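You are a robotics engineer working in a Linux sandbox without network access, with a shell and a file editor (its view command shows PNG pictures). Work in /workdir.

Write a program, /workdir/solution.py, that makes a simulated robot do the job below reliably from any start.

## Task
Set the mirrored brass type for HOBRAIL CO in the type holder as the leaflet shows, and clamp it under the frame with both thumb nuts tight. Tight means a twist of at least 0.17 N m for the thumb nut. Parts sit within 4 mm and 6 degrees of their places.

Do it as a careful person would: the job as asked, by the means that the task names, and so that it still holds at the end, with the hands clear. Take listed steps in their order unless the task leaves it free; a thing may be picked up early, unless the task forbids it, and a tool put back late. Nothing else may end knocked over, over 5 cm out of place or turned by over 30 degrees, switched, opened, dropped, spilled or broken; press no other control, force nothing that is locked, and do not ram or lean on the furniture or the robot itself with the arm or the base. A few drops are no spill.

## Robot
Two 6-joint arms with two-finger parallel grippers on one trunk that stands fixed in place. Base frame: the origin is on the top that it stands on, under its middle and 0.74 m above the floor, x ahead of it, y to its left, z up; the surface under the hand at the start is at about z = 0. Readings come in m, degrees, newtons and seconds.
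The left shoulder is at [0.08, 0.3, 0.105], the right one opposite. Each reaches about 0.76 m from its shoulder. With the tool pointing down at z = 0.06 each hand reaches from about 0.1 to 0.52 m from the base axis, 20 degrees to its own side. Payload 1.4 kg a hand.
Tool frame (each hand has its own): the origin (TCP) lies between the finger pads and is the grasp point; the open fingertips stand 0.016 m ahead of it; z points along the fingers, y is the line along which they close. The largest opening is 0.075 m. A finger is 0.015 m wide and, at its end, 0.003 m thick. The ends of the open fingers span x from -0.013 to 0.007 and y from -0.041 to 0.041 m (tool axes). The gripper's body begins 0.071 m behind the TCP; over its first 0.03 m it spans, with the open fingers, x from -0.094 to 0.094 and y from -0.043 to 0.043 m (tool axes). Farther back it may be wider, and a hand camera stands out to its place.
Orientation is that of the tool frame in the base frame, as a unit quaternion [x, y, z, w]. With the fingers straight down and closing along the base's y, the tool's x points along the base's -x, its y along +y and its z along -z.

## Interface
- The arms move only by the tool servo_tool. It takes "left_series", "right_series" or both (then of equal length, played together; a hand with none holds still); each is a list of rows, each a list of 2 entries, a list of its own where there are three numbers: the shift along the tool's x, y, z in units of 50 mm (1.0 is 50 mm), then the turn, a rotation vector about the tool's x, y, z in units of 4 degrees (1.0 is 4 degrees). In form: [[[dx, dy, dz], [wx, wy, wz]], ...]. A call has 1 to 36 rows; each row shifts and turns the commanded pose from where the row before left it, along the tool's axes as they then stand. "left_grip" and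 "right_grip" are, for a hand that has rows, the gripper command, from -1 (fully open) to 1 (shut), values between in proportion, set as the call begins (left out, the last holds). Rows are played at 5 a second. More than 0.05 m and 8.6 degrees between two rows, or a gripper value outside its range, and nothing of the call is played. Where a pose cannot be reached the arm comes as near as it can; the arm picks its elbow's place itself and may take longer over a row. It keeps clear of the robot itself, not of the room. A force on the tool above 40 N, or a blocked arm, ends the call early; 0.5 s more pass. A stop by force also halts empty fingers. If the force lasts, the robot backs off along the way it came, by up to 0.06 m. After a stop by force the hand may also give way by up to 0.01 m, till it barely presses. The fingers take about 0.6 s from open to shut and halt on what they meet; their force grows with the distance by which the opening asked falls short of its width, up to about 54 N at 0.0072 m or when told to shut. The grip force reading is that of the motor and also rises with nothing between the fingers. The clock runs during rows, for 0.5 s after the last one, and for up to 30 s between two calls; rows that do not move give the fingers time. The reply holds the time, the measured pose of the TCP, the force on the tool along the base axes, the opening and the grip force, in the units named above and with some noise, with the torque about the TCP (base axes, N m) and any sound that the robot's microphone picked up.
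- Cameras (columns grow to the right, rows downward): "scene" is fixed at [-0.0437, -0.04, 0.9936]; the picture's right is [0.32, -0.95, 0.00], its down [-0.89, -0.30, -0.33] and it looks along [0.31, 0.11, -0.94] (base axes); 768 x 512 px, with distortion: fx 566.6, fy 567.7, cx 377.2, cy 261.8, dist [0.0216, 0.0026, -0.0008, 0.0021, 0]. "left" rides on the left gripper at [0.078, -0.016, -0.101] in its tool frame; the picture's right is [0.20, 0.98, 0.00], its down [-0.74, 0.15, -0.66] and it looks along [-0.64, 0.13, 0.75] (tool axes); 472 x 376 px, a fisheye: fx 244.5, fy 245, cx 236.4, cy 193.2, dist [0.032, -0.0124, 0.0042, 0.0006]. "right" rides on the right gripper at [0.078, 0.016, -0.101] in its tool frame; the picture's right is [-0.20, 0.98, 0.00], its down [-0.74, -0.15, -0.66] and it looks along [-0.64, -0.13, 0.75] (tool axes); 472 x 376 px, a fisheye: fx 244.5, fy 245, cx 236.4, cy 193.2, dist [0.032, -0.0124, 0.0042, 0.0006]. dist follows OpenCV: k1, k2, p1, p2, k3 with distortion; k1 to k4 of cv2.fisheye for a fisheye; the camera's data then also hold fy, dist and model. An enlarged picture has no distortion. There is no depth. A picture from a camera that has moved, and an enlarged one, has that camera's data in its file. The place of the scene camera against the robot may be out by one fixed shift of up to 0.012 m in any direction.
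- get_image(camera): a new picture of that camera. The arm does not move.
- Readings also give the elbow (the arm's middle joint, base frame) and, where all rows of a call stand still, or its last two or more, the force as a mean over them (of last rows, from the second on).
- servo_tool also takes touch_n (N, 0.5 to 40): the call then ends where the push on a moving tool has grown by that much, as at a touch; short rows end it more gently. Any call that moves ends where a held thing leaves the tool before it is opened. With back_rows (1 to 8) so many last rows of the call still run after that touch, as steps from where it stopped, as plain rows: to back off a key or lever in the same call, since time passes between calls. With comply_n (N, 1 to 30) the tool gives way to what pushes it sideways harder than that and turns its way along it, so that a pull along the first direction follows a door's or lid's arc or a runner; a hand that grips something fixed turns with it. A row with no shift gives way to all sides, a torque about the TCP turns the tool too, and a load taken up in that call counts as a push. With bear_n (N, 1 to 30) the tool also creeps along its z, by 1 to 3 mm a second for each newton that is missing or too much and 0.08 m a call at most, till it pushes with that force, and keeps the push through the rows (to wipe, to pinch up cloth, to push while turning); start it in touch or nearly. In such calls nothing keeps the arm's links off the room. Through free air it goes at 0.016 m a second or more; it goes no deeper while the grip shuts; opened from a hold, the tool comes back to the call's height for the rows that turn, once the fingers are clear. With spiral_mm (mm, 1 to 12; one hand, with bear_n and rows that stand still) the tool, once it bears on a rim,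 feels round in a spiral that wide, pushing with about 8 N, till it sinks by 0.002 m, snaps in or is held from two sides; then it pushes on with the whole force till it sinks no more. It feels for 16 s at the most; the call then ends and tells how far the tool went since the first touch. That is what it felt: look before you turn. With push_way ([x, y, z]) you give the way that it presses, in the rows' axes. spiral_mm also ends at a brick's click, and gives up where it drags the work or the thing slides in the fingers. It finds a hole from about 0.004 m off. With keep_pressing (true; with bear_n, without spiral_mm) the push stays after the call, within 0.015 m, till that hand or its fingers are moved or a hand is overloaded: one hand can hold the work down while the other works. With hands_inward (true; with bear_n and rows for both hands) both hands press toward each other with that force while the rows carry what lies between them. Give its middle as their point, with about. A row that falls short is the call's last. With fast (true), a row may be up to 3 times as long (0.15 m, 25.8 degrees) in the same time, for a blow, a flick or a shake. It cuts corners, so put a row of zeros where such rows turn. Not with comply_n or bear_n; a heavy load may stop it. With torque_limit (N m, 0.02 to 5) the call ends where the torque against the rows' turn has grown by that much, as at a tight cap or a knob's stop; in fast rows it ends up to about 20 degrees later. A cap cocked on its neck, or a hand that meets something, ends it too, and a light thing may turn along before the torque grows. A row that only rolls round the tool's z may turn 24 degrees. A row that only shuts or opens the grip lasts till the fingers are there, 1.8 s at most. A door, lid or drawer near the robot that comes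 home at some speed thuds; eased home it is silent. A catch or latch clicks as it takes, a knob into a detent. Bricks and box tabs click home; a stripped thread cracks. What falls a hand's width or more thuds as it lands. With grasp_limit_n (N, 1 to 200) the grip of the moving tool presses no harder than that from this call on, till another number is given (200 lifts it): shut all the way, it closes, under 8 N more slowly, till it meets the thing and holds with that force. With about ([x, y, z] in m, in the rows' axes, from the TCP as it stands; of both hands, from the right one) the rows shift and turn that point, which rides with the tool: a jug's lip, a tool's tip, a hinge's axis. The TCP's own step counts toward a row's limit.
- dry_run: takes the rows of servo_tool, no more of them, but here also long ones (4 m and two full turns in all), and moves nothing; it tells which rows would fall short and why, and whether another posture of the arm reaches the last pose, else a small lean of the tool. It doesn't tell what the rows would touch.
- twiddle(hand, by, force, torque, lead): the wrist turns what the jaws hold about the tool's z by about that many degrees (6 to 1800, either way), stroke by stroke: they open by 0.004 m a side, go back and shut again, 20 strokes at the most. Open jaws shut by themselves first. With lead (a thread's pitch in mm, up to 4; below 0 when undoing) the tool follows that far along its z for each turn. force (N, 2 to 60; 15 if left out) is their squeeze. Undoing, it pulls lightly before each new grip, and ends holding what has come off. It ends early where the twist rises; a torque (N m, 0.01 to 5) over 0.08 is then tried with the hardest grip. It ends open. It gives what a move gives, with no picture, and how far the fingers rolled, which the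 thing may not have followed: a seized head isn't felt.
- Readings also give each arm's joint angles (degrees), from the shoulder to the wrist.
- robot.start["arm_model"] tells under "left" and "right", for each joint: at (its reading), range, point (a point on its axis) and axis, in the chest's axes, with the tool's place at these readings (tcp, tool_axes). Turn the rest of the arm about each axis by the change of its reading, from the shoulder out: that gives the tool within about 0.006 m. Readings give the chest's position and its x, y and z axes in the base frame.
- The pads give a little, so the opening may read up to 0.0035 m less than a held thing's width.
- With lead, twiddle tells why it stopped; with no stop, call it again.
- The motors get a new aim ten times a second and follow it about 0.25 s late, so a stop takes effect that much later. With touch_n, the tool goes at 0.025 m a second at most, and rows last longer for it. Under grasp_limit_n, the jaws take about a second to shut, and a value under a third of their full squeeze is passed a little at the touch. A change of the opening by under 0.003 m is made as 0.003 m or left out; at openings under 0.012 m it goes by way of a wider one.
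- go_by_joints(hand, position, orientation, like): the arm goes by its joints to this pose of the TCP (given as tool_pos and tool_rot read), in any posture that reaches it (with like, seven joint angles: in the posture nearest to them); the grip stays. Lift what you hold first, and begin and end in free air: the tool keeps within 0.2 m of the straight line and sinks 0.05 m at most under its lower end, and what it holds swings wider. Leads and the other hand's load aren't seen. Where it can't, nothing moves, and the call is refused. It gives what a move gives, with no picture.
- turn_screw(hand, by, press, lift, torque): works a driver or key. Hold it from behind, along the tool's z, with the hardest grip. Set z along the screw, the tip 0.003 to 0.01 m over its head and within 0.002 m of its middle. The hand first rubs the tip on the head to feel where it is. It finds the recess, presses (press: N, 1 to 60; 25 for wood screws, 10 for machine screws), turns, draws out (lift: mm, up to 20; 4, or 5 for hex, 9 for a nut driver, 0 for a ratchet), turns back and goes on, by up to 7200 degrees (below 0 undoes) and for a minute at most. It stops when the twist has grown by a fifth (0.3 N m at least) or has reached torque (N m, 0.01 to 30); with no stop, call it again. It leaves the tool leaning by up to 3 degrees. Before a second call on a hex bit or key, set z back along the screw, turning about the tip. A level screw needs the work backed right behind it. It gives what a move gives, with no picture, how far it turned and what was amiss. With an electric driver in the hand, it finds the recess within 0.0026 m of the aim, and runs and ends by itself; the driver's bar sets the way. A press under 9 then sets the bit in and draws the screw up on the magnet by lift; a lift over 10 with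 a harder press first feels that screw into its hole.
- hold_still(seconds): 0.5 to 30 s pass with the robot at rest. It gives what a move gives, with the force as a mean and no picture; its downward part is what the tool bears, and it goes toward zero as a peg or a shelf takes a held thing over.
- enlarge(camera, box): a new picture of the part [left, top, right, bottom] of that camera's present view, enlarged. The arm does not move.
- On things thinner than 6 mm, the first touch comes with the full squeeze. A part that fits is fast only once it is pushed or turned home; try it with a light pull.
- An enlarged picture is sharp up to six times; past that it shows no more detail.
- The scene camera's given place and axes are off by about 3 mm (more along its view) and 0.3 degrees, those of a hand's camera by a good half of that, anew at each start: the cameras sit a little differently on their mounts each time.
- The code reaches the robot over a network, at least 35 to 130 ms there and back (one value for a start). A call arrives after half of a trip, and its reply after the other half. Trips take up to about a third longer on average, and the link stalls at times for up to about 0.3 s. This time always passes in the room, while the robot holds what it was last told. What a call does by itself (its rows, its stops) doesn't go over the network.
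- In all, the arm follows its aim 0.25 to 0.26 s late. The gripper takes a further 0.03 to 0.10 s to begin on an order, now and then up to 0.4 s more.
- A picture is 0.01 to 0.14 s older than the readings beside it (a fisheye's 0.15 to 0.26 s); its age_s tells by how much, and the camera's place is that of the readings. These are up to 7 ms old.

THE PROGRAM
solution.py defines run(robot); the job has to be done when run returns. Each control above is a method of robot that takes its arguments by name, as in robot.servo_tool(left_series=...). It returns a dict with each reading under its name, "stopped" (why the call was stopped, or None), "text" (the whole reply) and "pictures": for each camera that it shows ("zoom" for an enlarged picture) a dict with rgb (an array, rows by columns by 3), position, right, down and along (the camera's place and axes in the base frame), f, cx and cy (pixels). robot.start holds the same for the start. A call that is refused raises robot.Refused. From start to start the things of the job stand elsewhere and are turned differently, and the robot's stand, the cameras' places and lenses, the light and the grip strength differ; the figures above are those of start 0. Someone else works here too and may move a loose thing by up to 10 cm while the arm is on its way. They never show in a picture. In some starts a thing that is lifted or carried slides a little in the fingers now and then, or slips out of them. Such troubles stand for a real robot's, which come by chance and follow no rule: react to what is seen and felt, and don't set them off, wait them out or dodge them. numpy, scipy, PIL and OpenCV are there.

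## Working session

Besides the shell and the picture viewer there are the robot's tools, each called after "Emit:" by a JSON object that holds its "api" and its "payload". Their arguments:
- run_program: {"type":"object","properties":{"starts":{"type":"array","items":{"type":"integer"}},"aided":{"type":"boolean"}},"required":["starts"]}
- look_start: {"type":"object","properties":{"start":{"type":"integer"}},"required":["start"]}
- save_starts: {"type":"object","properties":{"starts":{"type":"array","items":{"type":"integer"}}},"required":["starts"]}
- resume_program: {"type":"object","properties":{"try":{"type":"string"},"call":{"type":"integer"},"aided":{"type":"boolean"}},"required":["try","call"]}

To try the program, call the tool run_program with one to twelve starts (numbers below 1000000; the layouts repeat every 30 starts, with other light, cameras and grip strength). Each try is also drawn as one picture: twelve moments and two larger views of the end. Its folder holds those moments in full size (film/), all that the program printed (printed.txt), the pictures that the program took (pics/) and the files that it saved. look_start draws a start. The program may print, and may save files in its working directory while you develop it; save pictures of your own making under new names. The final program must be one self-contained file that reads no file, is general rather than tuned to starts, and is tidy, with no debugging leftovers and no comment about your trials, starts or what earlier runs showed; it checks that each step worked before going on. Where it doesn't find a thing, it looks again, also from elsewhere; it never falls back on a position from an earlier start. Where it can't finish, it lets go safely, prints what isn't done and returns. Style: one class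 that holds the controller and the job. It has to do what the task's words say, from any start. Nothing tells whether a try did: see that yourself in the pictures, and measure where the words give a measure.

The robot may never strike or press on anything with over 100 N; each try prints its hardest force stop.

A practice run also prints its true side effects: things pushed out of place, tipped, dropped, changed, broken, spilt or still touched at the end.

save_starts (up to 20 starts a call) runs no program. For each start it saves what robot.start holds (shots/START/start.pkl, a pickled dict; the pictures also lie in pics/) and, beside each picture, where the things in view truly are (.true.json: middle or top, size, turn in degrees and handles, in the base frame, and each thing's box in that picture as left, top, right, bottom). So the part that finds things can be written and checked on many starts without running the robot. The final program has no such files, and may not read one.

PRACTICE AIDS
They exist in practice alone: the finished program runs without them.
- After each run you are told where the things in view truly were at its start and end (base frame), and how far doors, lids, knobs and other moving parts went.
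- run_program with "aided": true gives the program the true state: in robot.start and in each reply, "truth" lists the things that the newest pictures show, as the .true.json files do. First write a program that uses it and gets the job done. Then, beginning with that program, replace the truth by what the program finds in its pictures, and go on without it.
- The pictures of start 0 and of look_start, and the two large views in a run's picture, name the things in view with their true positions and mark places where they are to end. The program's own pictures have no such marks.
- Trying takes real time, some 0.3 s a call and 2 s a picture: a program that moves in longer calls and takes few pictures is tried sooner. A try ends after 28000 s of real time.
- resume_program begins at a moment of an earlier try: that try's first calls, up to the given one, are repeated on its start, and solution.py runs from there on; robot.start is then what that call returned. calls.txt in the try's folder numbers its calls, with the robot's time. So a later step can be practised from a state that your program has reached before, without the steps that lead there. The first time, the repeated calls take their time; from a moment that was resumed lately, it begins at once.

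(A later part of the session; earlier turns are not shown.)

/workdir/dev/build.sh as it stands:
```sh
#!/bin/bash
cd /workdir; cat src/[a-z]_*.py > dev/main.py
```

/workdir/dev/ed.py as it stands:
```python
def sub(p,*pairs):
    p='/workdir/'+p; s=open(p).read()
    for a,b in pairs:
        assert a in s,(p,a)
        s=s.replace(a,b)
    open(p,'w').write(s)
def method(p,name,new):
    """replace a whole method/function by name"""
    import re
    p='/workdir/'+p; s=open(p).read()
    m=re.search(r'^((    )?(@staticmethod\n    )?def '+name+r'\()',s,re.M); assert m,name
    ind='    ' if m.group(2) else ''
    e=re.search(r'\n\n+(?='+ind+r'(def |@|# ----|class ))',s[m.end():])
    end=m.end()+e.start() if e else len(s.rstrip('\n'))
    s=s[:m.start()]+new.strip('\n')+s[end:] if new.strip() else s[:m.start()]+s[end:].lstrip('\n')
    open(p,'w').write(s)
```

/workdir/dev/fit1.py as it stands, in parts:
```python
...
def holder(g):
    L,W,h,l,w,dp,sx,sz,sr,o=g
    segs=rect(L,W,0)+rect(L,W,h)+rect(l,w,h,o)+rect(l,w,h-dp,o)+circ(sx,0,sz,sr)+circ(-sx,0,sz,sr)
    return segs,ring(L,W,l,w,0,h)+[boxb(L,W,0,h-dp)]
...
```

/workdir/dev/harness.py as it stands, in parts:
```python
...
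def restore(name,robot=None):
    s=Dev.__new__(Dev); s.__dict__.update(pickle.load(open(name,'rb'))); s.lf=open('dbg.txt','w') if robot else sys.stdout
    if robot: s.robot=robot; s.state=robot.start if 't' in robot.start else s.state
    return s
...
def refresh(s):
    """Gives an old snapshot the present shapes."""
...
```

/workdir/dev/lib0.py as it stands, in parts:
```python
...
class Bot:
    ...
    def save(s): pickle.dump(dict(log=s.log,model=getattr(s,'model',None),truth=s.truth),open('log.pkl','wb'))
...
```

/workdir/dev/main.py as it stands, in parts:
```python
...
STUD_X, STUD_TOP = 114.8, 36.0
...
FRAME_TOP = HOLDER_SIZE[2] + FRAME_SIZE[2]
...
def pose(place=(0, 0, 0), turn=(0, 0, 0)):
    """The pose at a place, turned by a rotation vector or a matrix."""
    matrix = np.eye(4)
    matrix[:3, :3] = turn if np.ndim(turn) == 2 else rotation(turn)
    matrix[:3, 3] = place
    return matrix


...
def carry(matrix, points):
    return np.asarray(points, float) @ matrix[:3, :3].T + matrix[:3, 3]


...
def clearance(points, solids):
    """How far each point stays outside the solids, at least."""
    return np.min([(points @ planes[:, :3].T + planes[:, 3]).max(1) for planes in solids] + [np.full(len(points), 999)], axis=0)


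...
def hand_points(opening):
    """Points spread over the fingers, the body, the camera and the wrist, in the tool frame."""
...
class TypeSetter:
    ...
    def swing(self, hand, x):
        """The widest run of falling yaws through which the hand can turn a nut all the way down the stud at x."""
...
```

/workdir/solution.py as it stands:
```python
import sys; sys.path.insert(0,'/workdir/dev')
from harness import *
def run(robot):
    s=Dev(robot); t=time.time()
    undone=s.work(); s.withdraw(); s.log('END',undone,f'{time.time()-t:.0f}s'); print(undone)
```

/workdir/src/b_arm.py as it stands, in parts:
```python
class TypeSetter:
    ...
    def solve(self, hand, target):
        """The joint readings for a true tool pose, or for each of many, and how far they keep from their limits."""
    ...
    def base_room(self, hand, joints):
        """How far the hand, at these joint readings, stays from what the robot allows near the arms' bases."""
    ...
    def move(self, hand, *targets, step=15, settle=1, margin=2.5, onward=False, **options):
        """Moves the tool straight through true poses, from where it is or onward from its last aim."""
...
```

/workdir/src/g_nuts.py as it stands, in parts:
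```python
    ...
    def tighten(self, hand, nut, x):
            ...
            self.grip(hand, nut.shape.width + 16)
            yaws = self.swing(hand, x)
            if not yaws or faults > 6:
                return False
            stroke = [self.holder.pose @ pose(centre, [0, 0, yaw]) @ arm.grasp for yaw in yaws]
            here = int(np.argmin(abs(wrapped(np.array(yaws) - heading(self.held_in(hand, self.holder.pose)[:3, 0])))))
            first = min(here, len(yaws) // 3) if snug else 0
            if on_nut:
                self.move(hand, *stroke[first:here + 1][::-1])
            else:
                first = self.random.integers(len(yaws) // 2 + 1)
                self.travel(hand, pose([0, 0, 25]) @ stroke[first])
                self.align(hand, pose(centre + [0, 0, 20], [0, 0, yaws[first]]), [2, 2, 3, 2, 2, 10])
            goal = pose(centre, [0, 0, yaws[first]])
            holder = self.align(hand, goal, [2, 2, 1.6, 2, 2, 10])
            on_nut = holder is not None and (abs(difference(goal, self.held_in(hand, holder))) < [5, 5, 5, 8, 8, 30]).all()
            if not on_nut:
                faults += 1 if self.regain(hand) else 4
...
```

```bash
cd /workdir && awk '/NUT start True/{f=1} f' runs/063_start76/dbg.txt | head -150 | cut -c1-200 | sed 's/  */ /g' | awk 'NR<=130' | cut -c1-170
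```

```text
[769 t=1193] NUT start True [([-115.1, -1.0, 35.5], -18.0, 0)]
[772 t=1198] 319 fit x9 right holder sc 0.58 sh 0.23 st 2.9 [-0.5 -2.8 2.3 0.6 0.6 0.4] err [10.59 5.32] yaw 0.6 tz 0.03 tilt 0
[774 t=1200] 320 fit x9 right holder sc 0.58 sh 0.22 st 2.8 [ 1.9 -2.9 1.7 0.5 -0.9 -0.1] err [13.02 5.24] yaw 0.1 tz 0.03 tilt 0
[776 t=1202] 321 fit x9 right holder sc 0.58 sh 0.21 st 2.7 [-0.3 -3.2 1.9 0.5 0.6 0.3] err [10.83 4.95] yaw 0.6 tz 0.03 tilt 0
[778 t=1209] twist 119 {'torque_limit': 0.12} [([-115.1, -1.0, 35.5], -137.0, 0)]
[781 t=1214] 322 fit x9 right holder sc 0.58 sh 0.23 st 2.8 [-0.7 -2.9 2.3 0.5 0.6 0.5] err [10.38 5.27] yaw 0.7 tz 0.03 tilt 0
[783 t=1216] 323 fit x9 right holder sc 0.61 sh 0.23 st 2.9 [ 0.1 -3.4 2.3 0.5 0.6 0.2] err [11.23 4.74] yaw 0.4 tz 0.03 tilt 0
[785 t=1218] 324 fit x9 right holder sc 0.59 sh 0.20 st 2.7 [ 1.7 -3.1 1.3 0.3 -0.9 -0.1] err [12.81 5.02] yaw 0.2 tz 0.03 tilt 0
[787 t=1224] twist 119 {'torque_limit': 0.12} [([-115.2, -0.0, 34.5], 104.0, 0)]
[790 t=1230] 325 fit x9 right holder sc 0.60 sh 0.23 st 2.9 [-0.6 -2.9 2. 0.5 0.7 0.5] err [9.49 5.22] yaw 0.7 tz 0.03 tilt 0
[792 t=1232] 326 fit x9 right holder sc 0.57 sh 0.22 st 2.9 [ 1.7 -3.2 1.7 0.4 -0.9 -0. ] err [11.79 4.94] yaw 0.2 tz 0.03 tilt 0
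[794 t=1233] 327 fit x9 right holder sc 0.61 sh 0.20 st 2.6 [-0.6 -2.9 1.8 0.4 0.6 0.4] err [9.53 5.27] yaw 0.6 tz 0.03 tilt 0
[796 t=1240] twist 119 {'torque_limit': 0.12} [([-115.2, -0.0, 34.5], -16.0, 0)]
[799 t=1246] 328 fit x9 right holder sc 0.60 sh 0.23 st 2.8 [-0.7 -2.6 2.4 0.5 0.7 0.4] err [9.43 5.53] yaw 0.7 tz 0.03 tilt 0
[801 t=1247] 329 fit x9 right holder sc 0.60 sh 0.22 st 2.9 [ 1.2 -3.7 1.8 0.3 -0.9 -0. ] err [11.29 4.5 ] yaw 0.2 tz 0.03 tilt 0
[803 t=1249] 330 fit x9 right holder sc 0.60 sh 0.20 st 2.6 [-0.1 -2.8 2. 0.5 0.5 0.4] err [10.04 5.32] yaw 0.7 tz 0.03 tilt 0
[805 t=1255] twist 120 {'torque_limit': 0.12} [([-115.2, -0.0, 34.5], -136.0, 0)]
[808 t=1261] 331 fit x9 right holder sc 0.59 sh 0.21 st 2.8 [-0.5 -2.5 2.1 0.5 0.7 0.5] err [9.6 5.64] yaw 0.7 tz 0.03 tilt 0
[810 t=1262] 332 fit x9 right holder sc 0.60 sh 0.21 st 2.9 [ 0.5 -3.2 2.2 0.5 0.6 0.3] err [10.57 5.01] yaw 0.5 tz 0.03 tilt 0
[812 t=1270] twist 119 {'torque_limit': 0.12} [([-115.2, -0.0, 33.5], 104.0, 0)]
[815 t=1276] 333 fit x9 right holder sc 0.58 sh 0.23 st 3.0 [-0.7 -3. 2.7 0.5 0.7 0.5] err [9.39 5.19] yaw 0.7 tz 0.03 tilt 0
[817 t=1278] 334 fit x9 right holder sc 0.62 sh 0.23 st 3.0 [ 0.5 -3.2 2.4 0.5 0.7 0.3] err [10.58 4.93] yaw 0.5 tz 0.03 tilt 0
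[819 t=1279] 335 fit x9 right holder sc 0.60 sh 0.19 st 2.6 [ 0.2 -2.8 1.7 0.4 0.6 0.4] err [10.26 5.38] yaw 0.6 tz 0.03 tilt 0
[821 t=1288] twist 119 {'torque_limit': 0.12} [([-115.1, -1.0, 33.5], -16.0, 0)]
[824 t=1294] 336 fit x9 right holder sc 0.61 sh 0.21 st 2.8 [-0.2 -2.8 2.4 0.5 0.6 0.5] err [9.88 5.36] yaw 0.7 tz 0.03 tilt 0
[826 t=1295] 337 fit x9 right holder sc 0.57 sh 0.21 st 2.4 [ 2.5 -2.9 1. 0.2 -0.7 -0.2] err [12.57 5.25] yaw 0.0 tz 0.03 tilt 0
[828 t=1304] twist 119 {'torque_limit': 0.12} [([-115.1, -1.0, 33.5], -135.0, 0)]
[831 t=1310] 338 fit x9 right holder sc 0.60 sh 0.23 st 2.9 [-0.2 -2.7 2.4 0.5 0.6 0.5] err [9.88 5.51] yaw 0.8 tz 0.03 tilt 0
[833 t=1311] 339 fit x9 right holder sc 0.59 sh 0.22 st 3.0 [ 0.5 -3.3 2.4 0.5 0.6 0.3] err [10.56 4.84] yaw 0.6 tz 0.03 tilt 0
[835 t=1313] 340 fit x9 right holder sc 0.59 sh 0.20 st 2.8 [ 0.6 -3.2 1.9 0.4 0.6 0.3] err [10.7 4.96] yaw 0.6 tz 0.03 tilt 0
[837 t=1319] twist 119 {'torque_limit': 0.12} [([-115.1, 1.0, 32.5], 107.0, 0)]
[840 t=1325] 341 fit x9 right holder sc 0.59 sh 0.21 st 3.0 [-0.7 -2.7 2.4 0.5 0.6 0.8] err [9.38 5.49] yaw -0.0 tz 0.03 tilt 0
[842 t=1327] 342 fit x9 right holder sc 0.60 sh 0.21 st 2.9 [ 0.3 -3. 2. 0.5 0.7 0.4] err [10.39 5.18] yaw -0.4 tz 0.03 tilt 0
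[844 t=1335] twist 119 {'torque_limit': 0.12} [([-115.1, 1.0, 32.5], -13.0, 0)]
[847 t=1341] 343 fit x9 right holder sc 0.59 sh 0.22 st 2.8 [-0.1 -2.6 2.2 0.5 0.6 0.5] err [10.05 5.57] yaw -0.2 tz 0.03 tilt 0
[849 t=1342] 344 fit x9 right holder sc 0.58 sh 0.20 st 2.9 [ 2.9 -1.2 -1.2 0.1 -1.1 0. ] err [12.97 6.94] yaw -0.7 tz 0.03 tilt 0
[851 t=1344] 345 fit x9 right holder sc 0.61 sh 0.20 st 2.8 [ 0.3 -2.9 2.1 0.5 0.6 0.5] err [10.44 5.27] yaw -0.3 tz 0.03 tilt 0
[853 t=1346] 346 fit x9 right holder sc 0.60 sh 0.19 st 2.9 [ 0.7 -3.1 2.3 0.5 0.6 0.3] err [10.85 5.01] yaw -0.4 tz 0.03 tilt 0
[855 t=1352] twist 119 {'torque_limit': 0.12} [([-115.1, 1.0, 32.5], -133.0, 0)]
[858 t=1358] 347 fit x9 right holder sc 0.60 sh 0.22 st 2.9 [-0. -2.8 2.2 0.5 0.7 0.6] err [10.08 5.38] yaw -0.2 tz 0.03 tilt 0
[860 t=1359] 348 fit x9 right holder sc 0.60 sh 0.20 st 2.9 [ 0.6 -3.2 2. 0.4 0.6 0.4] err [10.65 4.96] yaw -0.3 tz 0.03 tilt 0
[862 t=1361] 349 fit x9 right holder sc 0.56 sh 0.19 st 2.9 [ 2.6 -3.2 1.5 0.3 -0.9 0.1] err [12.67 4.92] yaw -0.7 tz 0.03 tilt 0
[864 t=1368] twist 119 {'torque_limit': 0.12} [([-115.1, 1.0, 31.5], 107.0, 0)]
[867 t=1374] 350 fit x9 right holder sc 0.60 sh 0.23 st 3.0 [ 0.3 -2.4 2.5 0.6 0.6 0.6] err [10.39 5.74] yaw -0.2 tz 0.03 tilt 0
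[869 t=1376] 351 fit x9 right holder sc 0.58 sh 0.21 st 2.6 [ 2.5 -2.9 0.8 0.3 -0.8 0.1] err [12.65 5.28] yaw -0.7 tz 0.03 tilt 0
[871 t=1377] 352 fit x9 right holder sc 0.62 sh 0.19 st 2.7 [-0.8 -3.4 0.9 0.3 0.6 0.7] err [9.26 4.76] yaw -0.1 tz 0.03 tilt 0
[873 t=1384] twist 120 {'torque_limit': 0.12} [([-115.1, -0.0, 31.5], -15.0, 0)]
[876 t=1390] 353 fit x9 right holder sc 0.58 sh 0.23 st 3.1 [ 0.2 -2.5 2.5 0.6 0.6 0.7] err [10.3 5.65] yaw -0.1 tz 0.03 tilt 0
[878 t=1391] 354 fit x9 right holder sc 0.61 sh 0.20 st 2.8 [ 1.3 -3. 1.9 0.4 0.6 0.4] err [11.39 5.15] yaw -0.3 tz 0.03 tilt 0
[880 t=1398] twist 119 {'torque_limit': 0.12} [([-115.1, -0.0, 31.5], -133.0, 0)]
[883 t=1404] 355 fit x9 right holder sc 0.54 sh 0.32 st 3.9 [-2.2 -3.7 2.2 -0.1 -1. 0.9] err [7.9 4.46] yaw 0.2 tz 0.03 tilt 0
[885 t=1406] 356 fit x9 right holder sc 0.20 sh 0.12 st 0.9 [ 1.2 1.1 0. 0.2 0. -0.1] err [43.34 12.31] yaw -2.8 tz 0.025 tilt 16
[887 t=1409] 357 locate right holder sc 0.20 sh 0.18 st 1.6 [ 2. -7.5 -1. -0.2 -0.1 1. ] err [44.06 3.68] yaw -1.8 tz 0.025 tilt 16
[891 t=1417] 358 locate scene holder sc 0.50 sh 1.00 st 0.5 [-0.1 -0.1 -0.3 -0. -0. 0.2] err [2.13 1.48] yaw 0.1 tz 0.025 tilt 16
[892 t=1417] 359 locate scene holder sc 0.35 sh 1.00 st 0.6 [-0.6 -0.4 0.3 0. -0.1 -0.2] err [ 2.31 -52.3 ] yaw 0.2 tz 0.025 tilt 16
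[893 t=1417] 360 locate scene holder sc 0.33 sh 1.00 st 2.5 [-0.4 -9.9 0.1 -0. -0.1 0.1] err [ 2.13 40.31] yaw 0.2 tz 0.025 tilt 16
[896 t=1424] 361 locate scene holder sc 0.50 sh 0.44 st 0.7 [-0.1 -0.6 0.5 0. -0.1 0.2] err [1.78 0.93] yaw -0.2 tz 0.025 tilt 16
[897 t=1424] 362 locate scene holder sc 0.29 sh 0.62 st 1.0 [-0.4 -0.6 0.4 0. -0. 0.4] err [ 2.04 41.09] yaw -0.6 tz 0.025 tilt 16
[898 t=1424] 363 locate scene holder sc 0.20 sh 0.87 st 0.7 [ 0.3 0.1 0. -0. 0. 0.4] err [ 9.05 95.73] yaw -6.2 tz 0.025 tilt 16
[900 t=1424] 364 locate scene holder sc 0.50 sh 0.44 st 0.9 [ 0.1 -0.6 0.5 0. -0.1 0.3] err [1.9 0.93] yaw -0.2 tz 0.025 tilt 16
[901 t=1424] 365 locate scene holder sc 0.33 sh 0.62 st 1.1 [-0.5 -1.1 0.5 0. -0. 0.4] err [ 1.97 40.24] yaw -0.1 tz 0.025 tilt 16
[902 t=1424] 366 locate scene holder sc 0.19 sh 0.88 st 0.4 [ 0.5 1.6 -0. -0. -0. -0. ] err [10.81 97.34] yaw -8.1 tz 0.025 tilt 16
[905 t=1436] 367 locate scene holder sc 0.50 sh 1.00 st 0.4 [-0.1 -0.2 -0.3 -0. -0. 0.1] err [2.08 1.48] yaw -0.0 tz 0.025 tilt 16
[906 t=1436] 368 locate scene holder sc 0.36 sh 1.00 st 0.9 [-0.8 -0.4 0.4 0. -0. -0.4] err [ 2.09 -52.31] yaw 0.1 tz 0.025 tilt 16
[907 t=1436] 369 locate scene holder sc 0.33 sh 1.00 st 0.8 [-0.5 2.6 0.3 -0. -0. 0.2] err [ 1.95 54.22] yaw 0.1 tz 0.025 tilt 16
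[909 t=1436] 370 locate scene holder sc 0.50 sh 1.00 st 0.5 [-0.1 -0.2 -0.2 -0. -0. 0.2] err [2.1 1.49] yaw 0.1 tz 0.025 tilt 16
[910 t=1436] 371 locate scene holder sc 0.35 sh 1.00 st 1.4 [-0.9 4.8 0.4 0. -0. -0.4] err [ 1.99 -46.99] yaw -0.0 tz 0.025 tilt 16
[911 t=1436] 372 locate scene holder sc 0.34 sh 1.00 st 2.4 [-0.5 -9.6 -0. -0. -0. 0.2] err [ 2.09 40.36] yaw 0.1 tz 0.025 tilt 16
[911 t=1436] LONG holder False False
[912 t=1449] REGAIN False
[915 t=1456] 373 fit x9 right holder sc 0.14 sh 0.39 st 2.4 [ 2.3 -4.8 -0.9 -0.1 -0.1 -0.2] err [44.44 6.38] yaw -3.0 tz 0.025 tilt 16
[916 t=1456] 374 fit x9 right holder sc 0.14 sh 0.34 st 1.6 [ 2.2 2.7 0.4 0.1 -0.1 -0. ] err [44.31 13.89] yaw -2.8 tz 0.025 tilt 16
[918 t=1459] 375 locate right holder sc 0.28 sh 0.45 st 3.7 [-17.7 -8. -1.6 -0.3 0.1 2.4] err [24.39 3.19] yaw -0.4 tz 0.025 tilt 16
[922 t=1468] 376 locate scene holder sc 0.50 sh 1.00 st 0.4 [-0.1 -0.1 -0.2 -0. -0. 0.1] err [2.1 1.52] yaw 0.0 tz 0.025 tilt 16
[923 t=1468] 377 locate scene holder sc 0.35 sh 1.00 st 0.7 [-0.6 -0.5 0.4 0. -0.1 -0.2] err [ 2.28 -52.39] yaw 0.2 tz 0.025 tilt 16
[924 t=1468] 378 locate scene holder sc 0.32 sh 1.00 st 1.4 [-0.6 4.3 0.5 -0. -0.1 0.3] err [ 1.97 54.28] yaw 0.2 tz 0.025 tilt 16
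[927 t=1476] 379 locate scene holder sc 0.49 sh 0.44 st 0.8 [-0.1 -0.6 0.5 0. -0.1 0.2] err [1.8 0.92] yaw -0.2 tz 0.025 tilt 16
[928 t=1476] 380 locate scene holder sc 0.31 sh 0.61 st 1.0 [-0.5 -1.3 0.5 0. -0. 0.4] err [ 1.95 40.1 ] yaw -0.2 tz 0.025 tilt 16
[929 t=1476] 381 locate scene holder sc 0.22 sh 0.87 st 1.5 [-1.7 -0.4 -0.1 -0. 0. 0.7] err [ 4.99 94.45] yaw -5.1 tz 0.025 tilt 16
[932 t=1483] 382 locate scene holder sc 0.50 sh 1.00 st 0.5 [-0.1 -0.2 -0.2 -0. -0. 0.2] err [2.14 1.42] yaw 0.1 tz 0.025 tilt 16
[933 t=1483] 383 locate scene holder sc 0.35 sh 1.00 st 0.8 [-0.8 0.6 0.3 0. -0. -0.3] err [ 2.07 -51.42] yaw 0.0 tz 0.025 tilt 16
[934 t=1483] 384 locate scene holder sc 0.32 sh 1.00 st 1.3 [-0.7 4.3 0.4 -0. -0. 0.3] err [ 1.97 54.19] yaw 0.0 tz 0.025 tilt 16
[937 t=1490] 385 locate scene holder sc 0.51 sh 0.45 st 0.8 [-0. -0.5 0.4 0. -0.1 0.3] err [1.86 0.98] yaw -0.1 tz 0.025 tilt 16
[938 t=1490] 386 locate scene holder sc 0.33 sh 0.62 st 1.3 [-0.5 -1.1 0.5 0. -0. 0.6] err [ 1.98 40.29] yaw -0.1 tz 0.025 tilt 16
[939 t=1490] 387 locate scene holder sc 0.21 sh 0.88 st 1.5 [-4.2 -0.8 -0.3 -0. 0. 0.5] err [ 4.46 94.76] yaw -5.7 tz 0.025 tilt 16
[942 t=1497] 388 locate scene holder sc 0.50 sh 1.00 st 0.4 [-0.2 -0.2 -0.4 -0. -0. 0.1] err [2.06 1.48] yaw -0.0 tz 0.025 tilt 16
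[943 t=1497] 389 locate scene holder sc 0.35 sh 1.00 st 1.0 [-0.9 0.8 0.4 0. -0. -0.4] err [ 2.04 -51.05] yaw -0.1 tz 0.025 tilt 16
[944 t=1497] 390 locate scene holder sc 0.32 sh 1.00 st 1.3 [-0.7 4.3 0.5 -0. -0. 0.3] err [ 1.96 54.23] yaw 0.2 tz 0.025 tilt 16
[944 t=1497] LONG holder False False
[945 t=1505] REGAIN False
[948 t=1509] NUT False [([-114.0, 6.0, 25.5], -104.0, 16)]
[948 t=1509] RECOVER
[952 t=1514] 391 locate scene holder sc 0.49 sh 1.00 st 0.4 [-0.1 -0.1 -0.2 -0. -0. 0.1] err [2.13 1.44] yaw 0.1 tz 0.025 tilt 16
[953 t=1514] 392 locate scene holder sc 0.35 sh 1.00 st 0.6 [-0.5 -0.4 0.4 0. -0.1 -0.1] err [ 2.4 -52.33] yaw 0.3 tz 0.025 tilt 16
[954 t=1514] 393 locate scene holder sc 0.34 sh 1.00 st 2.4 [-0.5 -9.6 -0.1 -0. -0. 0.2] err [ 2.06 40.23] yaw 0.1 tz 0.025 tilt 16
[957 t=1521] 394 locate scene holder sc 0.49 sh 0.41 st 0.9 [ 0. -0.6 0.5 0. -0.1 0.3] err [1.82 0.93] yaw -0.2 tz 0.025 tilt 16
[958 t=1521] 395 locate scene holder sc 0.29 sh 0.59 st 1.0 [-0.5 -0.4 0.5 0. -0.1 0.4] err [ 1.95 41.14] yaw -0.5 tz 0.025 tilt 16
[959 t=1521] 396 locate scene holder sc 0.23 sh 0.85 st 1.3 [-1.5 -0.2 -0.1 -0. 0. 0.6] err [ 5.02 94.57] yaw -4.3 tz 0.025 tilt 16
[962 t=1528] 397 locate scene holder sc 0.50 sh 1.00 st 0.5 [-0.1 -0.1 -0.3 -0. -0. 0.1] err [2.13 1.49] yaw 0.0 tz 0.025 tilt 16
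[963 t=1528] 398 locate scene holder sc 0.35 sh 1.00 st 0.7 [-0.7 -0.3 0.4 0. -0. -0.2] err [ 2.11 -52.29] yaw 0.1 tz 0.025 tilt 16
[964 t=1528] 399 locate scene holder sc 0.34 sh 1.00 st 2.6 [ -0.7 -10.5 -0.1 -0. -0. 0.1] err [ 2.03 40.3 ] yaw 0.1 tz 0.025 tilt 16
[966 t=1528] 400 locate scene holder sc 0.50 sh 1.00 st 0.6 [-0. -0.2 -0.3 -0. -0. 0.2] err [2.14 1.51] yaw 0.1 tz 0.025 tilt 16
[967 t=1528] 401 locate scene holder sc 0.35 sh 1.00 st 0.6 [-0.6 -0.4 0.3 0. -0. -0.2] err [ 2.19 -52.27] yaw 0.1 tz 0.025 tilt 16
[968 t=1528] 402 locate scene holder sc 0.33 sh 1.00 st 1.2 [-0.6 4.3 0.4 -0. -0. 0.2] err [ 1.99 54.18] yaw 0.0 tz 0.025 tilt 16
[970 t=1528] 403 locate scene holder sc 0.49 sh 1.00 st 0.5 [-0.1 -0.1 -0.3 -0. -0. 0.1] err [2.14 1.5 ] yaw 0.1 tz 0.025 tilt 16
[971 t=1528] 404 locate scene holder sc 0.34 sh 1.00 st 0.8 [-0.7 1.3 0.4 0. -0.1 -0.2] err [ 2.22 -50.88] yaw 0.2 tz 0.025 tilt 16
[972 t=1528] 405 locate scene holder sc 0.31 sh 1.00 st 1.1 [-0.7 3.3 0.4 -0. -0. 0.3] err [ 1.95 54.61] yaw 0.2 tz 0.025 tilt 16
[972 t=1528] LONG holder False False
[975 t=1551] 406 fit left pads sc 1.00 sh 1.00 st 0.2 [ 0.4 0. -0.2 0. 0. -0. ] 
[975 t=1551] mount left True [1.46 0.27 3.24]
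[978 t=1557] 407 locate left holder sc 0.29 sh 0.92 st 3.6 [-22.8 7.7 -11.7 2.2 1. 3.7] err [19.28 18.88] yaw 0.9 tz 0.025 tilt 16
[980 t=1561] 408 locate left holder sc 0.55 sh 1.00 st 6.2 [-60.7 -42.5 7.6 -1.8 4.8 3. ] err [-18.55 -31.35] yaw 0.4 tz 0.025 tilt 16
[982 t=1566] 409 locate left holder sc 0.30 sh 0.92 st 4.0 [-27.5 24.7 -2.3 3. 0.8 3.8] err [14.6 35.85] yaw 1.1 tz 0.025 tilt 16
[984 t=1572] 410 locate left holder sc 0.33 sh 0.87 st 4.2 [-31.6 -23.9 -10.8 -0.8 0.6 3.1] err [ 10.53 -12.7 ] yaw 0.4 tz 0.025 tilt 16
[986 t=1577] 411 locate left holder sc 0.19 sh 0.70 st 4.3 [-29.1 18.8 3.9 -0.9 2.3 4.7] err [12.99 29.95] yaw 2.0 tz 0.025 tilt 16
[988 t=1580] 412 locate left holder sc 0.16 sh 0.77 st 3.7 [-31.6 19.5 0.6 1. 3.8 4.2] err [10.47 30.63] yaw 1.4 tz 0.025 tilt 16
[990 t=1584] 413 locate left holder sc 0.33 sh 0.98 st 4.7 [-27.5 -35.8 -14.5 -2.5 -0.4 3.9] err [ 14.63 -24.63] yaw 1.1 tz 0.025 tilt 16
[992 t=1588] 414 locate left holder sc 0.23 sh 1.00 st 3.9 [-22.1 -18.7 -2.3 -1.4 1. 3.7] err [20.01 -7.55] yaw 1.0 tz 0.025 tilt 16
[994 t=1592] 415 locate left holder sc 0.31 sh 1.00 st 3.6 [-31.8 -13. -27.7 3. 4.5 3. ] err [10.27 -1.85] yaw 0.2 tz 0.025 tilt 16
[996 t=1597] 416 locate left holder sc 0.17 sh 0.39 st 2.9 [-44.7 4.7 -8.2 0.8 4.5 -1. ] err [-2.59 15.85] yaw -3.8 tz 0.025 tilt 16
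[998 t=1603] 417 locate left holder sc 0.31 sh 0.60 st 4.1 [-33.8 -32.1 -17.4 -2. 0.5 3.2] err [ 8.28 -20.92] yaw 0.4 tz 0.025 tilt 16
[1000 t=1606] 418 locate left holder sc 0.36 sh 0.77 st 4.9 [-38.7 -43.1 -18.9 -2.8 0.2 2.8] err [ 3.43 -31.98] yaw 0.1 tz 0.025 tilt 16
[1002 t=1611] 419 locate left holder sc 0.16 sh 0.86 st 2.9 [-18.8 2.4 -15.7 1.1 3.3 3.7] err [23.31 13.54] yaw 0.9 tz 0.025 tilt 16
[1004 t=1615] 420 locate left holder sc 0.33 sh 0.93 st 4.0 [-30.6 -27.1 1.3 -3.3 -0.7 3.7] err [ 11.51 -15.96] yaw 0.9 tz 0.025 tilt 16
[1006 t=1619] 421 locate left holder sc 0.46 sh 0.77 st 6.4 [-62. -42.6 2.4 -4.7 2.9 3.2] err [-19.94 -31.43] yaw 0.6 tz 0.025 tilt 16
[1008 t=1622] 422 locate left holder sc 0.23 sh 0.93 st 3.4 [-29.4 -13.2 -16.1 -1.2 4. 4.5] err [12.72 -2.01] yaw 1.8 tz 0.025 tilt 16
[1010 t=1626] 423 locate left holder sc 0.32 sh 0.91 st 3.8 [-19.6 15.8 -6. 1.8 0.5 4.1] err [22.47 26.97] yaw 1.3 tz 0.025 tilt 16
[1012 t=1630] 424 locate left holder sc 0.21 sh 0.74 st 3.2 [-32.6 -17.9 -2.9 -2.9 2.8 3.6] err [ 9.52 -6.76] yaw 0.9 tz 0.025 tilt 16
[1014 t=1635] 425 locate left holder sc 0.34 sh 0.75 st 4.3 [-33.1 -42. 5.4 -3.3 1.7 2.7] err [ 9. -30.83] yaw -0.0 tz 0.025 tilt 16
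[1016 t=1638] 426 locate left holder sc 0.33 sh 1.00 st 3.7 [-27. -30.9 9.1 -2.8 3.3 2.9] err [ 15.13 -19.72] yaw 0.2 tz 0.025 tilt 16
```

```bash
cd /workdir && sed -n 874,888p runs/063_start76/calls.txt; python3 - <<'E'
import sys; sys.path.insert(0,'dev')
from harness import *
for n in (353,354,355,356,357):
    d=pickle.load(open(f'runs/063_start76/v{n}.pkl','rb')); st=d['state']
    print(n,st['t'],st['right_joint angles'],st['right_tool_pos'],st['right_force'],st['right_grip_width'],st.get('stopped'))
ims=[Image.open(f'runs/063_start76/v{n}.jpg') for n in (354,355,356)]
ims=[im.resize((int(im.width*330/im.height),330)) for im in ims]
W=Image.new('RGB',(sum(i.width for i in ims),330)); x=0
for im in ims: W.paste(im,(x,0)); x+=im.width
W.save('/tmp/a.jpg',quality=85)
import glob
print(sorted(glob.glob('runs/063_start76/snap*')))
s=refresh(restore('runs/063_start76/snap612.pkl'))
print(s.arms['right'].limits.T)
s.arms['right'].grasp=s.nuts[0].shape.grasps[0].pose
y=s.swing('right',-STUD_X); print(y)
for yaw in np.arange(360,0,-7.5):
    T=s.holder.pose@pose([-STUD_X,0,FRAME_TOP-4],[0,0,yaw])@s.arms['right'].grasp
    j,sl=s.solve('right',T); print(yaw,j.round(0),round(float(sl),1),round(float(s.base_room('right',j)),1),round(clearance(carry(T,hand_points(40)),s.walls).min(),1))
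E
```

```text
874 1385.1 s servo_tool
875 1389.5 s servo_tool
876 1389.6 s enlarge
877 1391.1 s servo_tool
878 1391.2 s enlarge
879 1393.4 s servo_tool
880 1397.8 s servo_tool
881 1399.2 s servo_tool
882 1403.7 s servo_tool
883 1403.8 s enlarge
884 1406.1 s servo_tool
885 1406.2 s enlarge
886 1408.6 s servo_tool
887 1408.7 s enlarge
888 1415.1 s servo_tool
353 1389.5 [60.3, -13.7, 0.0, 129.9, 62.1, 89.4, 2.2] [0.1398, -0.1532, 0.0655] [0.2, 0.2, 0.2] 0.0404 None
354 1391.1 [59.4, -13.6, 0.0, 130.0, 63.0, 89.2, -0.2] [0.1411, -0.1587, 0.0661] [0.0, -0.4, 0.0] 0.0404 None
355 1403.7 [59.7, -13.7, 0.0, 129.3, 57.5, 93.7, 1.5] [0.1638, -0.1416, 0.066] [4.0, 0.4, 0.6] 0.0399 None
356 1406.1 [62.4, -14.3, 0.0, 130.9, 64.4, 86.9, 1.9] [0.1211, -0.1605, 0.0653] [1.7, 1.7, 0.0] 0.0403 None
357 1408.6 [62.1, -14.9, 0.0, 120.9, 79.0, 86.6, 1.6] [0.1157, -0.1715, 0.1153] [0.0, -0.3, 0.4] 0.0403 None
['runs/063_start76/snap1077.pkl', 'runs/063_start76/snap110.pkl', 'runs/063_start76/snap1271.pkl', 'runs/063_start76/snap1339.pkl', 'runs/063_start76/snap1620.pkl', 'runs/063_start76/snap172.pkl', 'runs/063_start76/snap1878.pkl', 'runs/063_start76/snap226.pkl', 'runs/063_start76/snap277.pkl', 'runs/063_start76/snap311.pkl', 'runs/063_start76/snap376.pkl', 'runs/063_start76/snap415.pkl', 'runs/063_start76/snap451.pkl', 'runs/063_start76/snap488.pkl', 'runs/063_start76/snap523.pkl', 'runs/063_start76/snap574.pkl', 'runs/063_start76/snap612.pkl']
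[[-148.  -88.    2.  -88.    2. -118.]
 [ 173.  118.  175.   88.  178.  118.]]
[np.float64(682.5), np.float64(675.0), np.float64(667.5), np.float64(660.0), np.float64(652.5), np.float64(645.0), np.float64(637.5), np.float64(630.0), np.float64(622.5), np.float64(615.0), np.float64(607.5), np.float64(600.0), np.float64(592.5), np.float64(585.0), np.float64(577.5), np.float64(570.0)]
360.0 [ 68. -14. 132.  62.  90. -21.] 6.5 1.5 12.5
352.5 [ 66. -14. 132.  61.  90. -15.] 1.5 -3.5 14.5
345.0 [ 65. -14. 132.  61.  90.  -9.] -0.6 -5.6 18.2
337.5 [ 63. -14. 132.  61.  90.  -3.] 0.4 -4.6 21.4
330.0 [ 62. -14. 132.  61.  90.   3.] 4.4 -0.6 19.8
322.5 [ 60. -14. 132.  61.  90.   9.] 10.9 5.9 16.1
315.0 [ 58. -14. 132.  62.  90.  15.] 19.3 14.3 12.5
307.5 [ 57. -15. 133.  62.  90.  21.] 26.4 24.1 13.6
300.0 [ 55. -15. 133.  62.  90.  27.] 26.2 34.8 16.8
292.5 [ 54. -16. 134.  62.  90.  33.] 26.0 42.5 21.7
285.0 [ 52. -17. 134.  62.  90.  39.] 25.7 37.4 31.2
277.5 [ 51. -18. 135.  63.  90.  45.] 25.4 32.4 41.5
270.0 [ 50. -19. 136.  63.  90.  51.] 25.0 27.6 38.9
262.5 [ 49. -20. 136.  63.  90.  58.] 24.6 23.0 36.0
255.0 [ 48. -21. 137.  64.  90.  64.] 23.9 18.9 33.5
247.5 [ 47. -23. 138.  64.  90.  71.] 20.2 15.2 33.5
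240.0 [ 47. -24. 139.  65.  90.  78.] 17.2 12.2 33.5
232.5 [ 47. -26. 139.  66.  90.  86.] 14.9 9.9 33.5
225.0 [ 47. -27. 140.  66.  90.  93.] 13.4 8.4 33.5
217.5 [ 47. -29. 141.  67.  90. 101.] 12.8 7.8 33.5
210.0 [ 48. -30. 142.  68.  90. 109.] 8.9 8.0 33.5
202.5 [ 49. -32. 142.  69.  90. 118.] 0.3 9.2 33.5
195.0 [ 50. -33. 143.  70.  90. 127.] -8.6 11.2 29.0
187.5 [ 52. -34. 143.  70.  90. 136.] -17.9 14.0 18.4
180.0 [ 54. -35. 144.  71.  90. 146.] -27.6 17.4 16.3
172.5 [ 57. -36. 144.  71.  90. 156.] -37.6 21.4 18.4
165.0 [ 60. -36. 144.  72.  90. 166.] -47.9 25.9 22.2
157.5 [ 62. -37. 144.  72.  90. 176.] -58.3 30.7 25.4
150.0 [  65.  -36.  144.   72.   90. -173.] -55.3 29.5 23.1
142.5 [  68.  -36.  144.   71.   90. -163.] -45.0 25.2 19.9
135.0 [  71.  -35.  144.   71.   90. -153.] -34.9 21.3 15.9
127.5 [  73.  -34.  143.   70.   90. -143.] -25.0 17.8 17.0
120.0 [  75.  -33.  143.   70.   90. -134.] -15.6 14.9 19.8
112.5 [  77.  -32.  143.   69.   90. -125.] -6.5 12.6 24.4
105.0 [  78.  -31.  142.   68.   90. -116.] 2.2 11.1 31.2
97.5 [  79.  -29.  141.   68.   90. -107.] 10.5 10.4 40.5
90.0 [  79.  -28.  141.   67.   90. -100.] 15.5 10.5 40.5
82.5 [ 79. -26. 140.  66.  90. -92.] 16.4 11.4 38.0
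75.0 [ 79. -25. 139.  65.  90. -85.] 18.1 13.1 35.2
67.5 [ 79. -23. 138.  65.  90. -77.] 20.6 15.6 33.5
60.0 [ 78. -22. 137.  64.  90. -71.] 23.6 18.6 33.5
52.5 [ 77. -20. 137.  64.  90. -64.] 24.4 22.2 33.5
45.0 [ 76. -19. 136.  63.  90. -57.] 24.9 26.2 33.5
37.5 [ 75. -18. 135.  63.  90. -51.] 25.3 30.5 33.5
30.0 [ 74. -17. 134.  62.  90. -45.] 25.6 35.1 33.5
22.5 [ 73. -16. 134.  62.  90. -39.] 25.9 27.9 33.5
15.0 [ 71. -15. 133.  62.  90. -32.] 22.7 17.7 28.2
7.5 [ 70. -15. 133.  62.  90. -26.] 13.7 8.7 17.2
```

View /tmp/a.jpg

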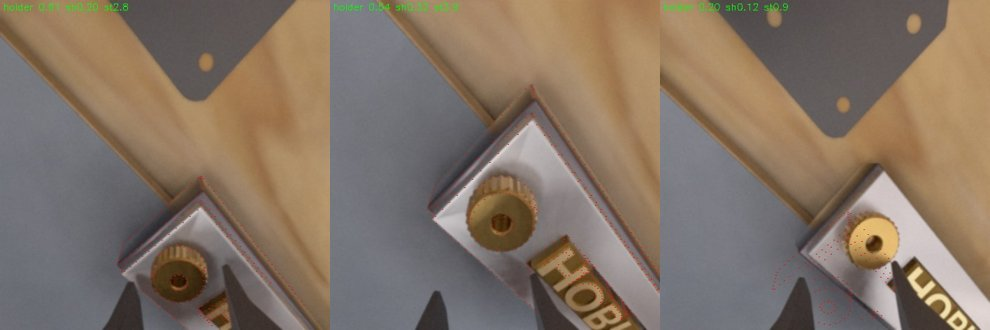

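```bash
cd /workdir && sed -n 20,75p src/a_head.py | grep -v "^$" | cut -c1-170; grep -n "def nut_shape" -A22 src/a_head.py; cat > dev/t_stroke.py <<'E'
import sys,re,glob,pickle,numpy as np
for d in sys.argv[1:]:
    L=open(d+'/dbg.txt').read().split('\n'); out=[]; cur=None; prev=None; pend=False
    for l in L:
        if 'NUT start True' in l: cur=[]; out.append(cur); prev=None; pend=False
        if cur is None: continue
        if 'PLAN' in l: cur=None; continue
        if ' twist ' in l or 'twiddle' in l: pend=True
        m=re.match(r'\[\d+ t=\d+\] (\d+) fit x\d+ (left|right) holder',l)
        if m:
            try: st=pickle.load(open(f'{d}/v{int(m[1]):03d}.pkl','rb'))['state']
            except Exception: continue
            p=np.array(st[m[2]+'_tool_pos'])*1000
            if pend and prev is not None: cur.append(np.linalg.norm((p-prev)[:2]))
            prev=p; pend=False
    print(d[5:],[' '.join(f'{x:.0f}' for x in c) for c in out])
E
python3 dev/t_stroke.py runs/063_* runs/061_* runs/058_* 2>&1 | cut -c1-220
```

```text
HANDS = ("left", "right")
JOINTS = [0, 1, 3, 4, 5, 6]
STILL = [[0, 0, 0], [0, 0, 0]]
# The likely sizes of an arm's unknown errors: six joint offsets, the sag of three joints and a shift of the whole.
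ARM_ERRORS = np.array([2.0] * 6 + [1.0] * 3 + [6.0, 6.0, 1.5])
# The line in the leaflet's order, from the reader's right; "_" is the spacer.
LINE = "HOBRAIL_CO"
WIDTHS = {"H": 18.1, "O": 20.4, "B": 15.6, "R": 16.7, "A": 22.0, "I": 12.0, "L": 14.2, "_": 13.0, "C": 19.4}
# Outlines of the mirrored faces seen from above, as x y pairs.
GLYPHS = {
    "H": ["-7.6 7.9 -7.6 -7.9 -3.9 -7.9 -3.9 -1.1 4 -1.1 4 -7.9 7.6 -7.9 7.6 7.9 4 7.9 4 1.6 -3.9 1.6 -3.9 7.9"],
    "O": ["0 7.9 -3.6 7.4 -6.5 5.8 -8.3 3.2 -8.9 0 -8.3 -3.2 -6.5 -5.8 -3.6 -7.4 "
          "0 -7.9 3.6 -7.4 6.5 -5.8 8.3 -3.2 8.9 0 8.3 3.2 6.5 5.8 3.6 7.4",
          "0 5.4 -2.8 4.8 -4.6 2.8 -5.2 0 -4.6 -2.8 -2.8 -4.8 0 -5.4 2.8 -4.8 4.6 -2.8 5.2 0 4.6 2.8 2.8 4.8"],
    "B": ["-3.5 7.4 -4.9 6.1 -5.5 4.5 -5.3 2.2 -3.3 .5 -5.1 -.5 -6.1 -1.9 -6.3 -4.3 -5.6 -6.2 -4.5 -7.2 "
          "-2.1 -7.9 6.4 -7.9 6.4 7.9 -1.2 7.9",
          "-3.3 -2.4 -1.6 -1 3.4 -1 3.4 -5.6 -1.5 -5.6 -3.3 -4.3", "-2.5 4.4 -1 5.5 3.4 5.5 3.4 1.5 -1 1.5 -2.4 2.4"],
    "R": ["6.9 7.9 -1.7 7.9 -3.6 7.3 -5.2 6.2 -6.2 4.3 -6 1.7 -5 0 -3 -1.4 -6.9 -7.9 -3.4 -7.9 .3 -1.9 "
          "3.9 -1.9 3.9 -7.9 6.9 -7.9", "-3 4.1 -1.3 5.4 3.9 5.4 3.9 .7 -1.3 .7 -3 2"],
    "A": ["-2.4 7.9 -9.5 -7.9 -5.6 -7.9 -3.7 -3.9 3.7 -3.9 5.6 -7.9 9.5 -7.9 2.4 7.9", "0 5.4 2.8 -1.3 -2.8 -1.3"],
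    "I": ["-2.1 7.9 -2.1 -7.9 2.1 -7.9 2.1 7.9"],
    "L": ["5.6 7.9 2.5 7.9 2.5 -5.5 -5.6 -5.5 -5.6 -7.9 5.6 -7.9"],
    "C": ["-5.7 6.7 -8 3.9 -4.9 3.1 -3.8 4.5 -2.1 5.3 .2 5.5 2 5.1 3.5 3.9 4.6 1.3 4.6 -.9 3.5 -3.7 1.5 -5.1 "
          "-1 -5.4 -3.5 -4.6 -5.3 -2.5 -8.2 -3.5 -6.4 -6.1 -3 -7.6 0 -7.9 3.2 -7.4 5.8 -6 7.6 -3.4 8.3 0 "
          "7.8 3.3 6.4 5.7 4.4 7.1 1.1 8 -3.1 7.8"],
}
BOARD_TOP, BOARD_SIZE = 12.0, (840.0, 330.0)
FOOT_DEPTH, FOOT_TOP, HEAD_DEPTH, HEAD_TOP, FACE_TOP = 22.0, 10.0, 18.6, 23.2, 25.0
HOLDER_SIZE, SLOT_SIZE, SLOT_FLOOR = (261.0, 55.8, 22.0), (174.4, 23.2), 12.0
STUD_X, STUD_TOP = 114.8, 36.0
FRAME_SIZE, WINDOW_SIZE, FRAME_REST = (257.0, 49.9, 8.0), (174.9, 20.2), 8.0
FRAME_TOP = HOLDER_SIZE[2] + FRAME_SIZE[2]
NUT_RADIUS, NUT_HEIGHT, PITCH = 12.0, 15.0, 1.0
# A finger's corners in the tool frame as (x, distance outward from its pad, z).
FINGER = np.array([[-4, 0, 16], [6, 0, 16], [-4, 3, 16], [6, 3, 16], [8, 0, 8], [8, 4, 8], [-15, 0, 2], [-15, 4, 2],
                   [-62, 0, -62], [-62, 22, -62], [14, 0, -62], [14, 26, -50]], float)
TIP = np.array([1.0, 0.0, 16.0])
def rotation(vector):
    return cv2.Rodrigues(np.radians(np.asarray(vector, float)))[0]
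def turn_of(matrix):
    return np.degrees(Rotation.from_matrix(matrix[..., :3, :3]).as_rotvec())
def pose(place=(0, 0, 0), turn=(0, 0, 0)):
    """The pose at a place, turned by a rotation vector or a matrix."""
    matrix = np.eye(4)
    matrix[:3, :3] = turn if np.ndim(turn) == 2 else rotation(turn)
    matrix[:3, 3] = place
    return matrix
260:def nut_shape():
261-    face, low, high = circle(0, 10.85, NUT_HEIGHT, 24), circle(0, 11.65, 4.8, 24), circle(0, 11.65, 13.6, 24)
262-    collar = circle(0, 6, 0, 16)
263-    edges = [edge for loop in (face, low, collar, circle(0, 3.7, NUT_HEIGHT, 12), circle(0, 3.7, 0, 12)) for edge in outline(loop)]
264-    solids = [solid(np.vstack(loops) * [0.99, 0.99, 1]) for loops in ((face, low, high), (collar, collar + [0, 0, 5]))]
265-    shape = make_shape("nut", edges, solids, np.vstack([face, low, high, collar]), 2.5, round_flanks(0, 11.8, 5, 13.6))
266-    shape.rests += [resting(shape.corners, turn) for turn in ((0, 90, 0), (0, 180, 0))]
267-    shape.width, shape.plane, shape.period, shape.brass = 2 * NUT_RADIUS, NUT_HEIGHT, 0, True
268-    plumb = Record(pose=pose([0, 0, 23.5], [0, 180, 0]), width=shape.width, final=True)
269-    leaning = [grasp for grasp in grasp_choices([(1, shape.width, [0, 0, 8.5])], 4.5, 0) if grasp.pose[1, 1] > 0 and grasp.pose[2, 2] > -0.99]
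270-    shape.grasps = [Record(pose=pose(turn=[0, 0, yaw]) @ grasp.pose, width=grasp.width, axis=1, final=grasp.final)
271-                    for yaw in range(0, 360, 30) for grasp in [plumb] + leaning]
272-    return shape
273-
274-
275-def grasp_choices(axes, overshoot=0.0, rise=5.0):
276-    """Tool poses in a part's frame, for (closing axis, width, point between the fingertips) entries."""
277-    choices = []
278-    angles = np.add.outer([0, 90, 180, 270], [0, 15, 26, 37.5, 52.5, 64, 75]).ravel()
279-    for (axis, width, point), sign, angle in itertools.product(axes, (1, -1), angles):
280-        closing = sign * np.eye(3)[axis]
281-        forward = rotation(closing * angle) @ -np.eye(3)[0 if axis == 2 else 2]
282-        turn = np.c_[np.cross(closing, forward), closing, forward]
063_start104 ['3 2 1 3 4 3 2 3 3', '1 0 1 3 1 1 0 1 3']
063_start108 ['1 1 0 1 1 1 1 1 3', '1 0 2 1 1 2 1 2 3']
063_start45 ['3 1 2 2 1 0 2 1 1 3', '1 1 1 2 0 2 1 1 1']
063_start46 ['2 2 2 2 2 2 3 3 3 2 1 2 3 1 3 1 1 2 2 2 1 4 1', '5 3 4 5 3 4 2 4 3']
063_start64 ['1 1 1 2 2 0 1 1 1 1', '1 1 0 1 1 0 1 1 1']
063_start67 ['3 4 4 2 2 3 3 7 3', '2 1 3 1 2 2 0 5 3']
063_start75 ['0 5 2 1 2 1 2 3 2 3', '1 1 1 1 1 1 2 1 1']
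063_start76 ['6 6 7 5 6 6 6 6 5 5 8 8 28']
061_start37 ['2 5 6 5 5 5 2 6 1', '2 2 1 3 1 2 2 5 3']
061_start39 ['0 3 1 1 2 2 1 5 1', '1 4 2 3 2 2 2 2 1 2 2 1 3 2 2 2 1']
061_start44 ['2 3 2 2 1 4 3 4 4', '2 1 1 1 1 2 1 2 3']
061_start45 ['1 1 2 1 1 2 2 2 2 1', '2 0 1 1 2 3 1 3 1']
061_start46 ['2 1 2 2 1 2 2 1 1 1 1 1 2 2 1 2 2 2 2', '2 1 1 2 1 1 2 3 4']
061_start47 ['2 4 3 2 3 3 3 1 2', '2 1 1 2 2 1 1 3 1']
061_start48 ['1 2 1 1 1 0 1 3 2', '1 1 1 1 2 1 2 3 2']
061_start49 ['5 2 3 3 1 2 2 1 1', '1 1 1 2 2 2 1 2 4']
058_start32 ['2 1 2 2 2 1 4 3 1', '2 1 2 2 2 2 1 2 3']
058_start37 []
058_start38 ['5 5 3 2 5 4 3 8 1', '2 1 1 1 2 2 1 2 3']
058_start39 ['2 2 1 1 2 2 2 5 6', '1 1 1 1 0 7 1']
058_start40 ['1 1 1 1 1 1 1 1 4', '1 1 2 1 2 1 2 2 2']
058_start41 ['4 1 1 2 3 4 4 3 2 1', '1 1 0 1 2 1 0 0 3']
058_start42 ['3 5 4 3 3 2 4 1 1', '1 2 2 1 1 2 1 3 5']
058_start43 ['3 2 3 3 2 3 2 5 5', '3 3 1 1 1 1 2 2 2']
```

```bash
cd /workdir && python3 - <<'E'
import sys; sys.path.insert(0,'dev')
from ed import *
sub('src/g_nuts.py',('''                self.move(hand, *stroke[first:here + 1][::-1])
''','''                # The fingers go back raised, clear of the type beside the nut.
                self.move(hand, *[pose([0, 0, 10]) @ stop for stop in stroke[first:here + 1][::-1]], stroke[first])
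'''))
E
dev/build.sh; cat dev/one.py; cat dev/snaps.txt
```

```text
import sys,glob; sys.path.insert(0,'/workdir/dev')
from harness import *
SNAPS=[l.strip() for l in open('/workdir/dev/snaps.txt') if l.strip()]
def pick_snap(robot):
    best=min(SNAPS,key=lambda f:abs(pickle.load(open('/workdir/runs/'+f,'rb'))['state']['t']-robot.start['t']))
    s=refresh(restore('/workdir/runs/'+best,robot)); s.log('SNAP',best); return s
def run(robot):
    s=pick_snap(robot)
    todo=[b for b in s.blocks if b.seat is None]
    if todo: print(s.add_block(todo[0]))
    elif s.frame.seat is None: print(s.add_frame())
    else: print([s.add_nut(n,x) for n,x in zip(s.nuts,(-STUD_X,STUD_X)) if n.seat is None])
058_start39/snap704.pkl
```

```bash
cd /workdir && echo "063_start76/snap612.pkl" > dev/snaps.txt && cp dev/one.py solution.py
```

```text
(no output)
```

Emit:
{"api": "resume_program", "payload": {"try": "063_start76", "call": 612, "aided": true}}

```text
start 76: the program ran to its end; ended at 5332 s after 2081 calls; force stops 12, the hardest at 53 N; side effects: none; picture: runs/064_start76/film.png
truly, at the start (base frame, m): type holder middle [0.141, -0.052, 0.03], turned 87.0 degrees; letter h block middle [0.147, -0.212, 0.024], turned -111.0 degrees; letter o block middle [0.169, 0.356, 0.024], turned 59.0 degrees; letter b block middle [0.382, -0.17, 0.024], turned 2.0 degrees; letter r block middle [0.29, 0.314, 0.024], turned -76.0 degrees; letter a block middle [0.188, 0.31, 0.024], turned -121.0 degrees; letter i block middle [0.432, -0.074, 0.024], turned -63.0 degrees; letter l block middle [0.331, -0.065, 0.024], turned 117.0 degrees; spacer block middle [0.24, 0.335, 0.024], turned -90.0 degrees; letter c block middle [0.274, -0.261, 0.024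], turned 75.0 degrees; letter o block middle [0.398, 0.128, 0.024], turned 174.0 degrees; clamp frame middle [0.33, 0.09, 0.024], turned -90.0 degrees; thumb nut middle [0.418, 0.179, 0.02], turned -112.0 degrees; thumb nut middle [0.417, 0.052, 0.02], turned -55.0 degrees; type board middle [0.295, 0.09, 0.01], turned -90.0 degrees; type leaflet middle [0.573, 0.074, 0.133], turned -90.0 degrees
truly, at the end (base frame, m): type holder middle [0.141, -0.052, 0.03], turned 87.0 degrees; letter h block middle [0.138, -0.13, 0.036], turned 87.0 degrees; letter o block middle [0.145, 0.023, 0.036], turned -92.0 degrees; letter b block middle [0.14, -0.093, 0.036], turned -93.0 degrees; letter r block middle [0.14, -0.076, 0.036], turned -93.0 degrees; letter a block middle [0.141, -0.057, 0.036], turned -93.0 degrees; letter i block middle [0.142, -0.04, 0.036], turned 87.0 degrees; letter l block middle [0.143, -0.027, 0.036], turned -93.0 degrees; spacer block middle [0.144, -0.014, 0.036], turned 87.0 degrees; letter c block middle [0.145, 0.003, 0.036], turned -93.0 degrees; letter o block middle [0.139, -0.111, 0.036], turned 87.0 degrees; clamp frame middle [0.141, -0.052, 0.038], turned -93.0 degrees; thumb nut middle [0.294, 0.402, 0.02], turned -22.0 degrees; thumb nut middle [0.458, 0.502, 0.024], turned 30.0 degrees; blue t-shirt middle [0.232, -0.519, 0.032], its own corners (two of the hem, then the upper outer ends) [[0.311, -0.515, 0.001], [0.239, -0.523, 0.001], [0.183, -0.421, 0.001], [0.287, -0.596, 0.001]], the middle of its top edge [0.148, -0.497, 0.005], 20% lying open
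[False, False]
```

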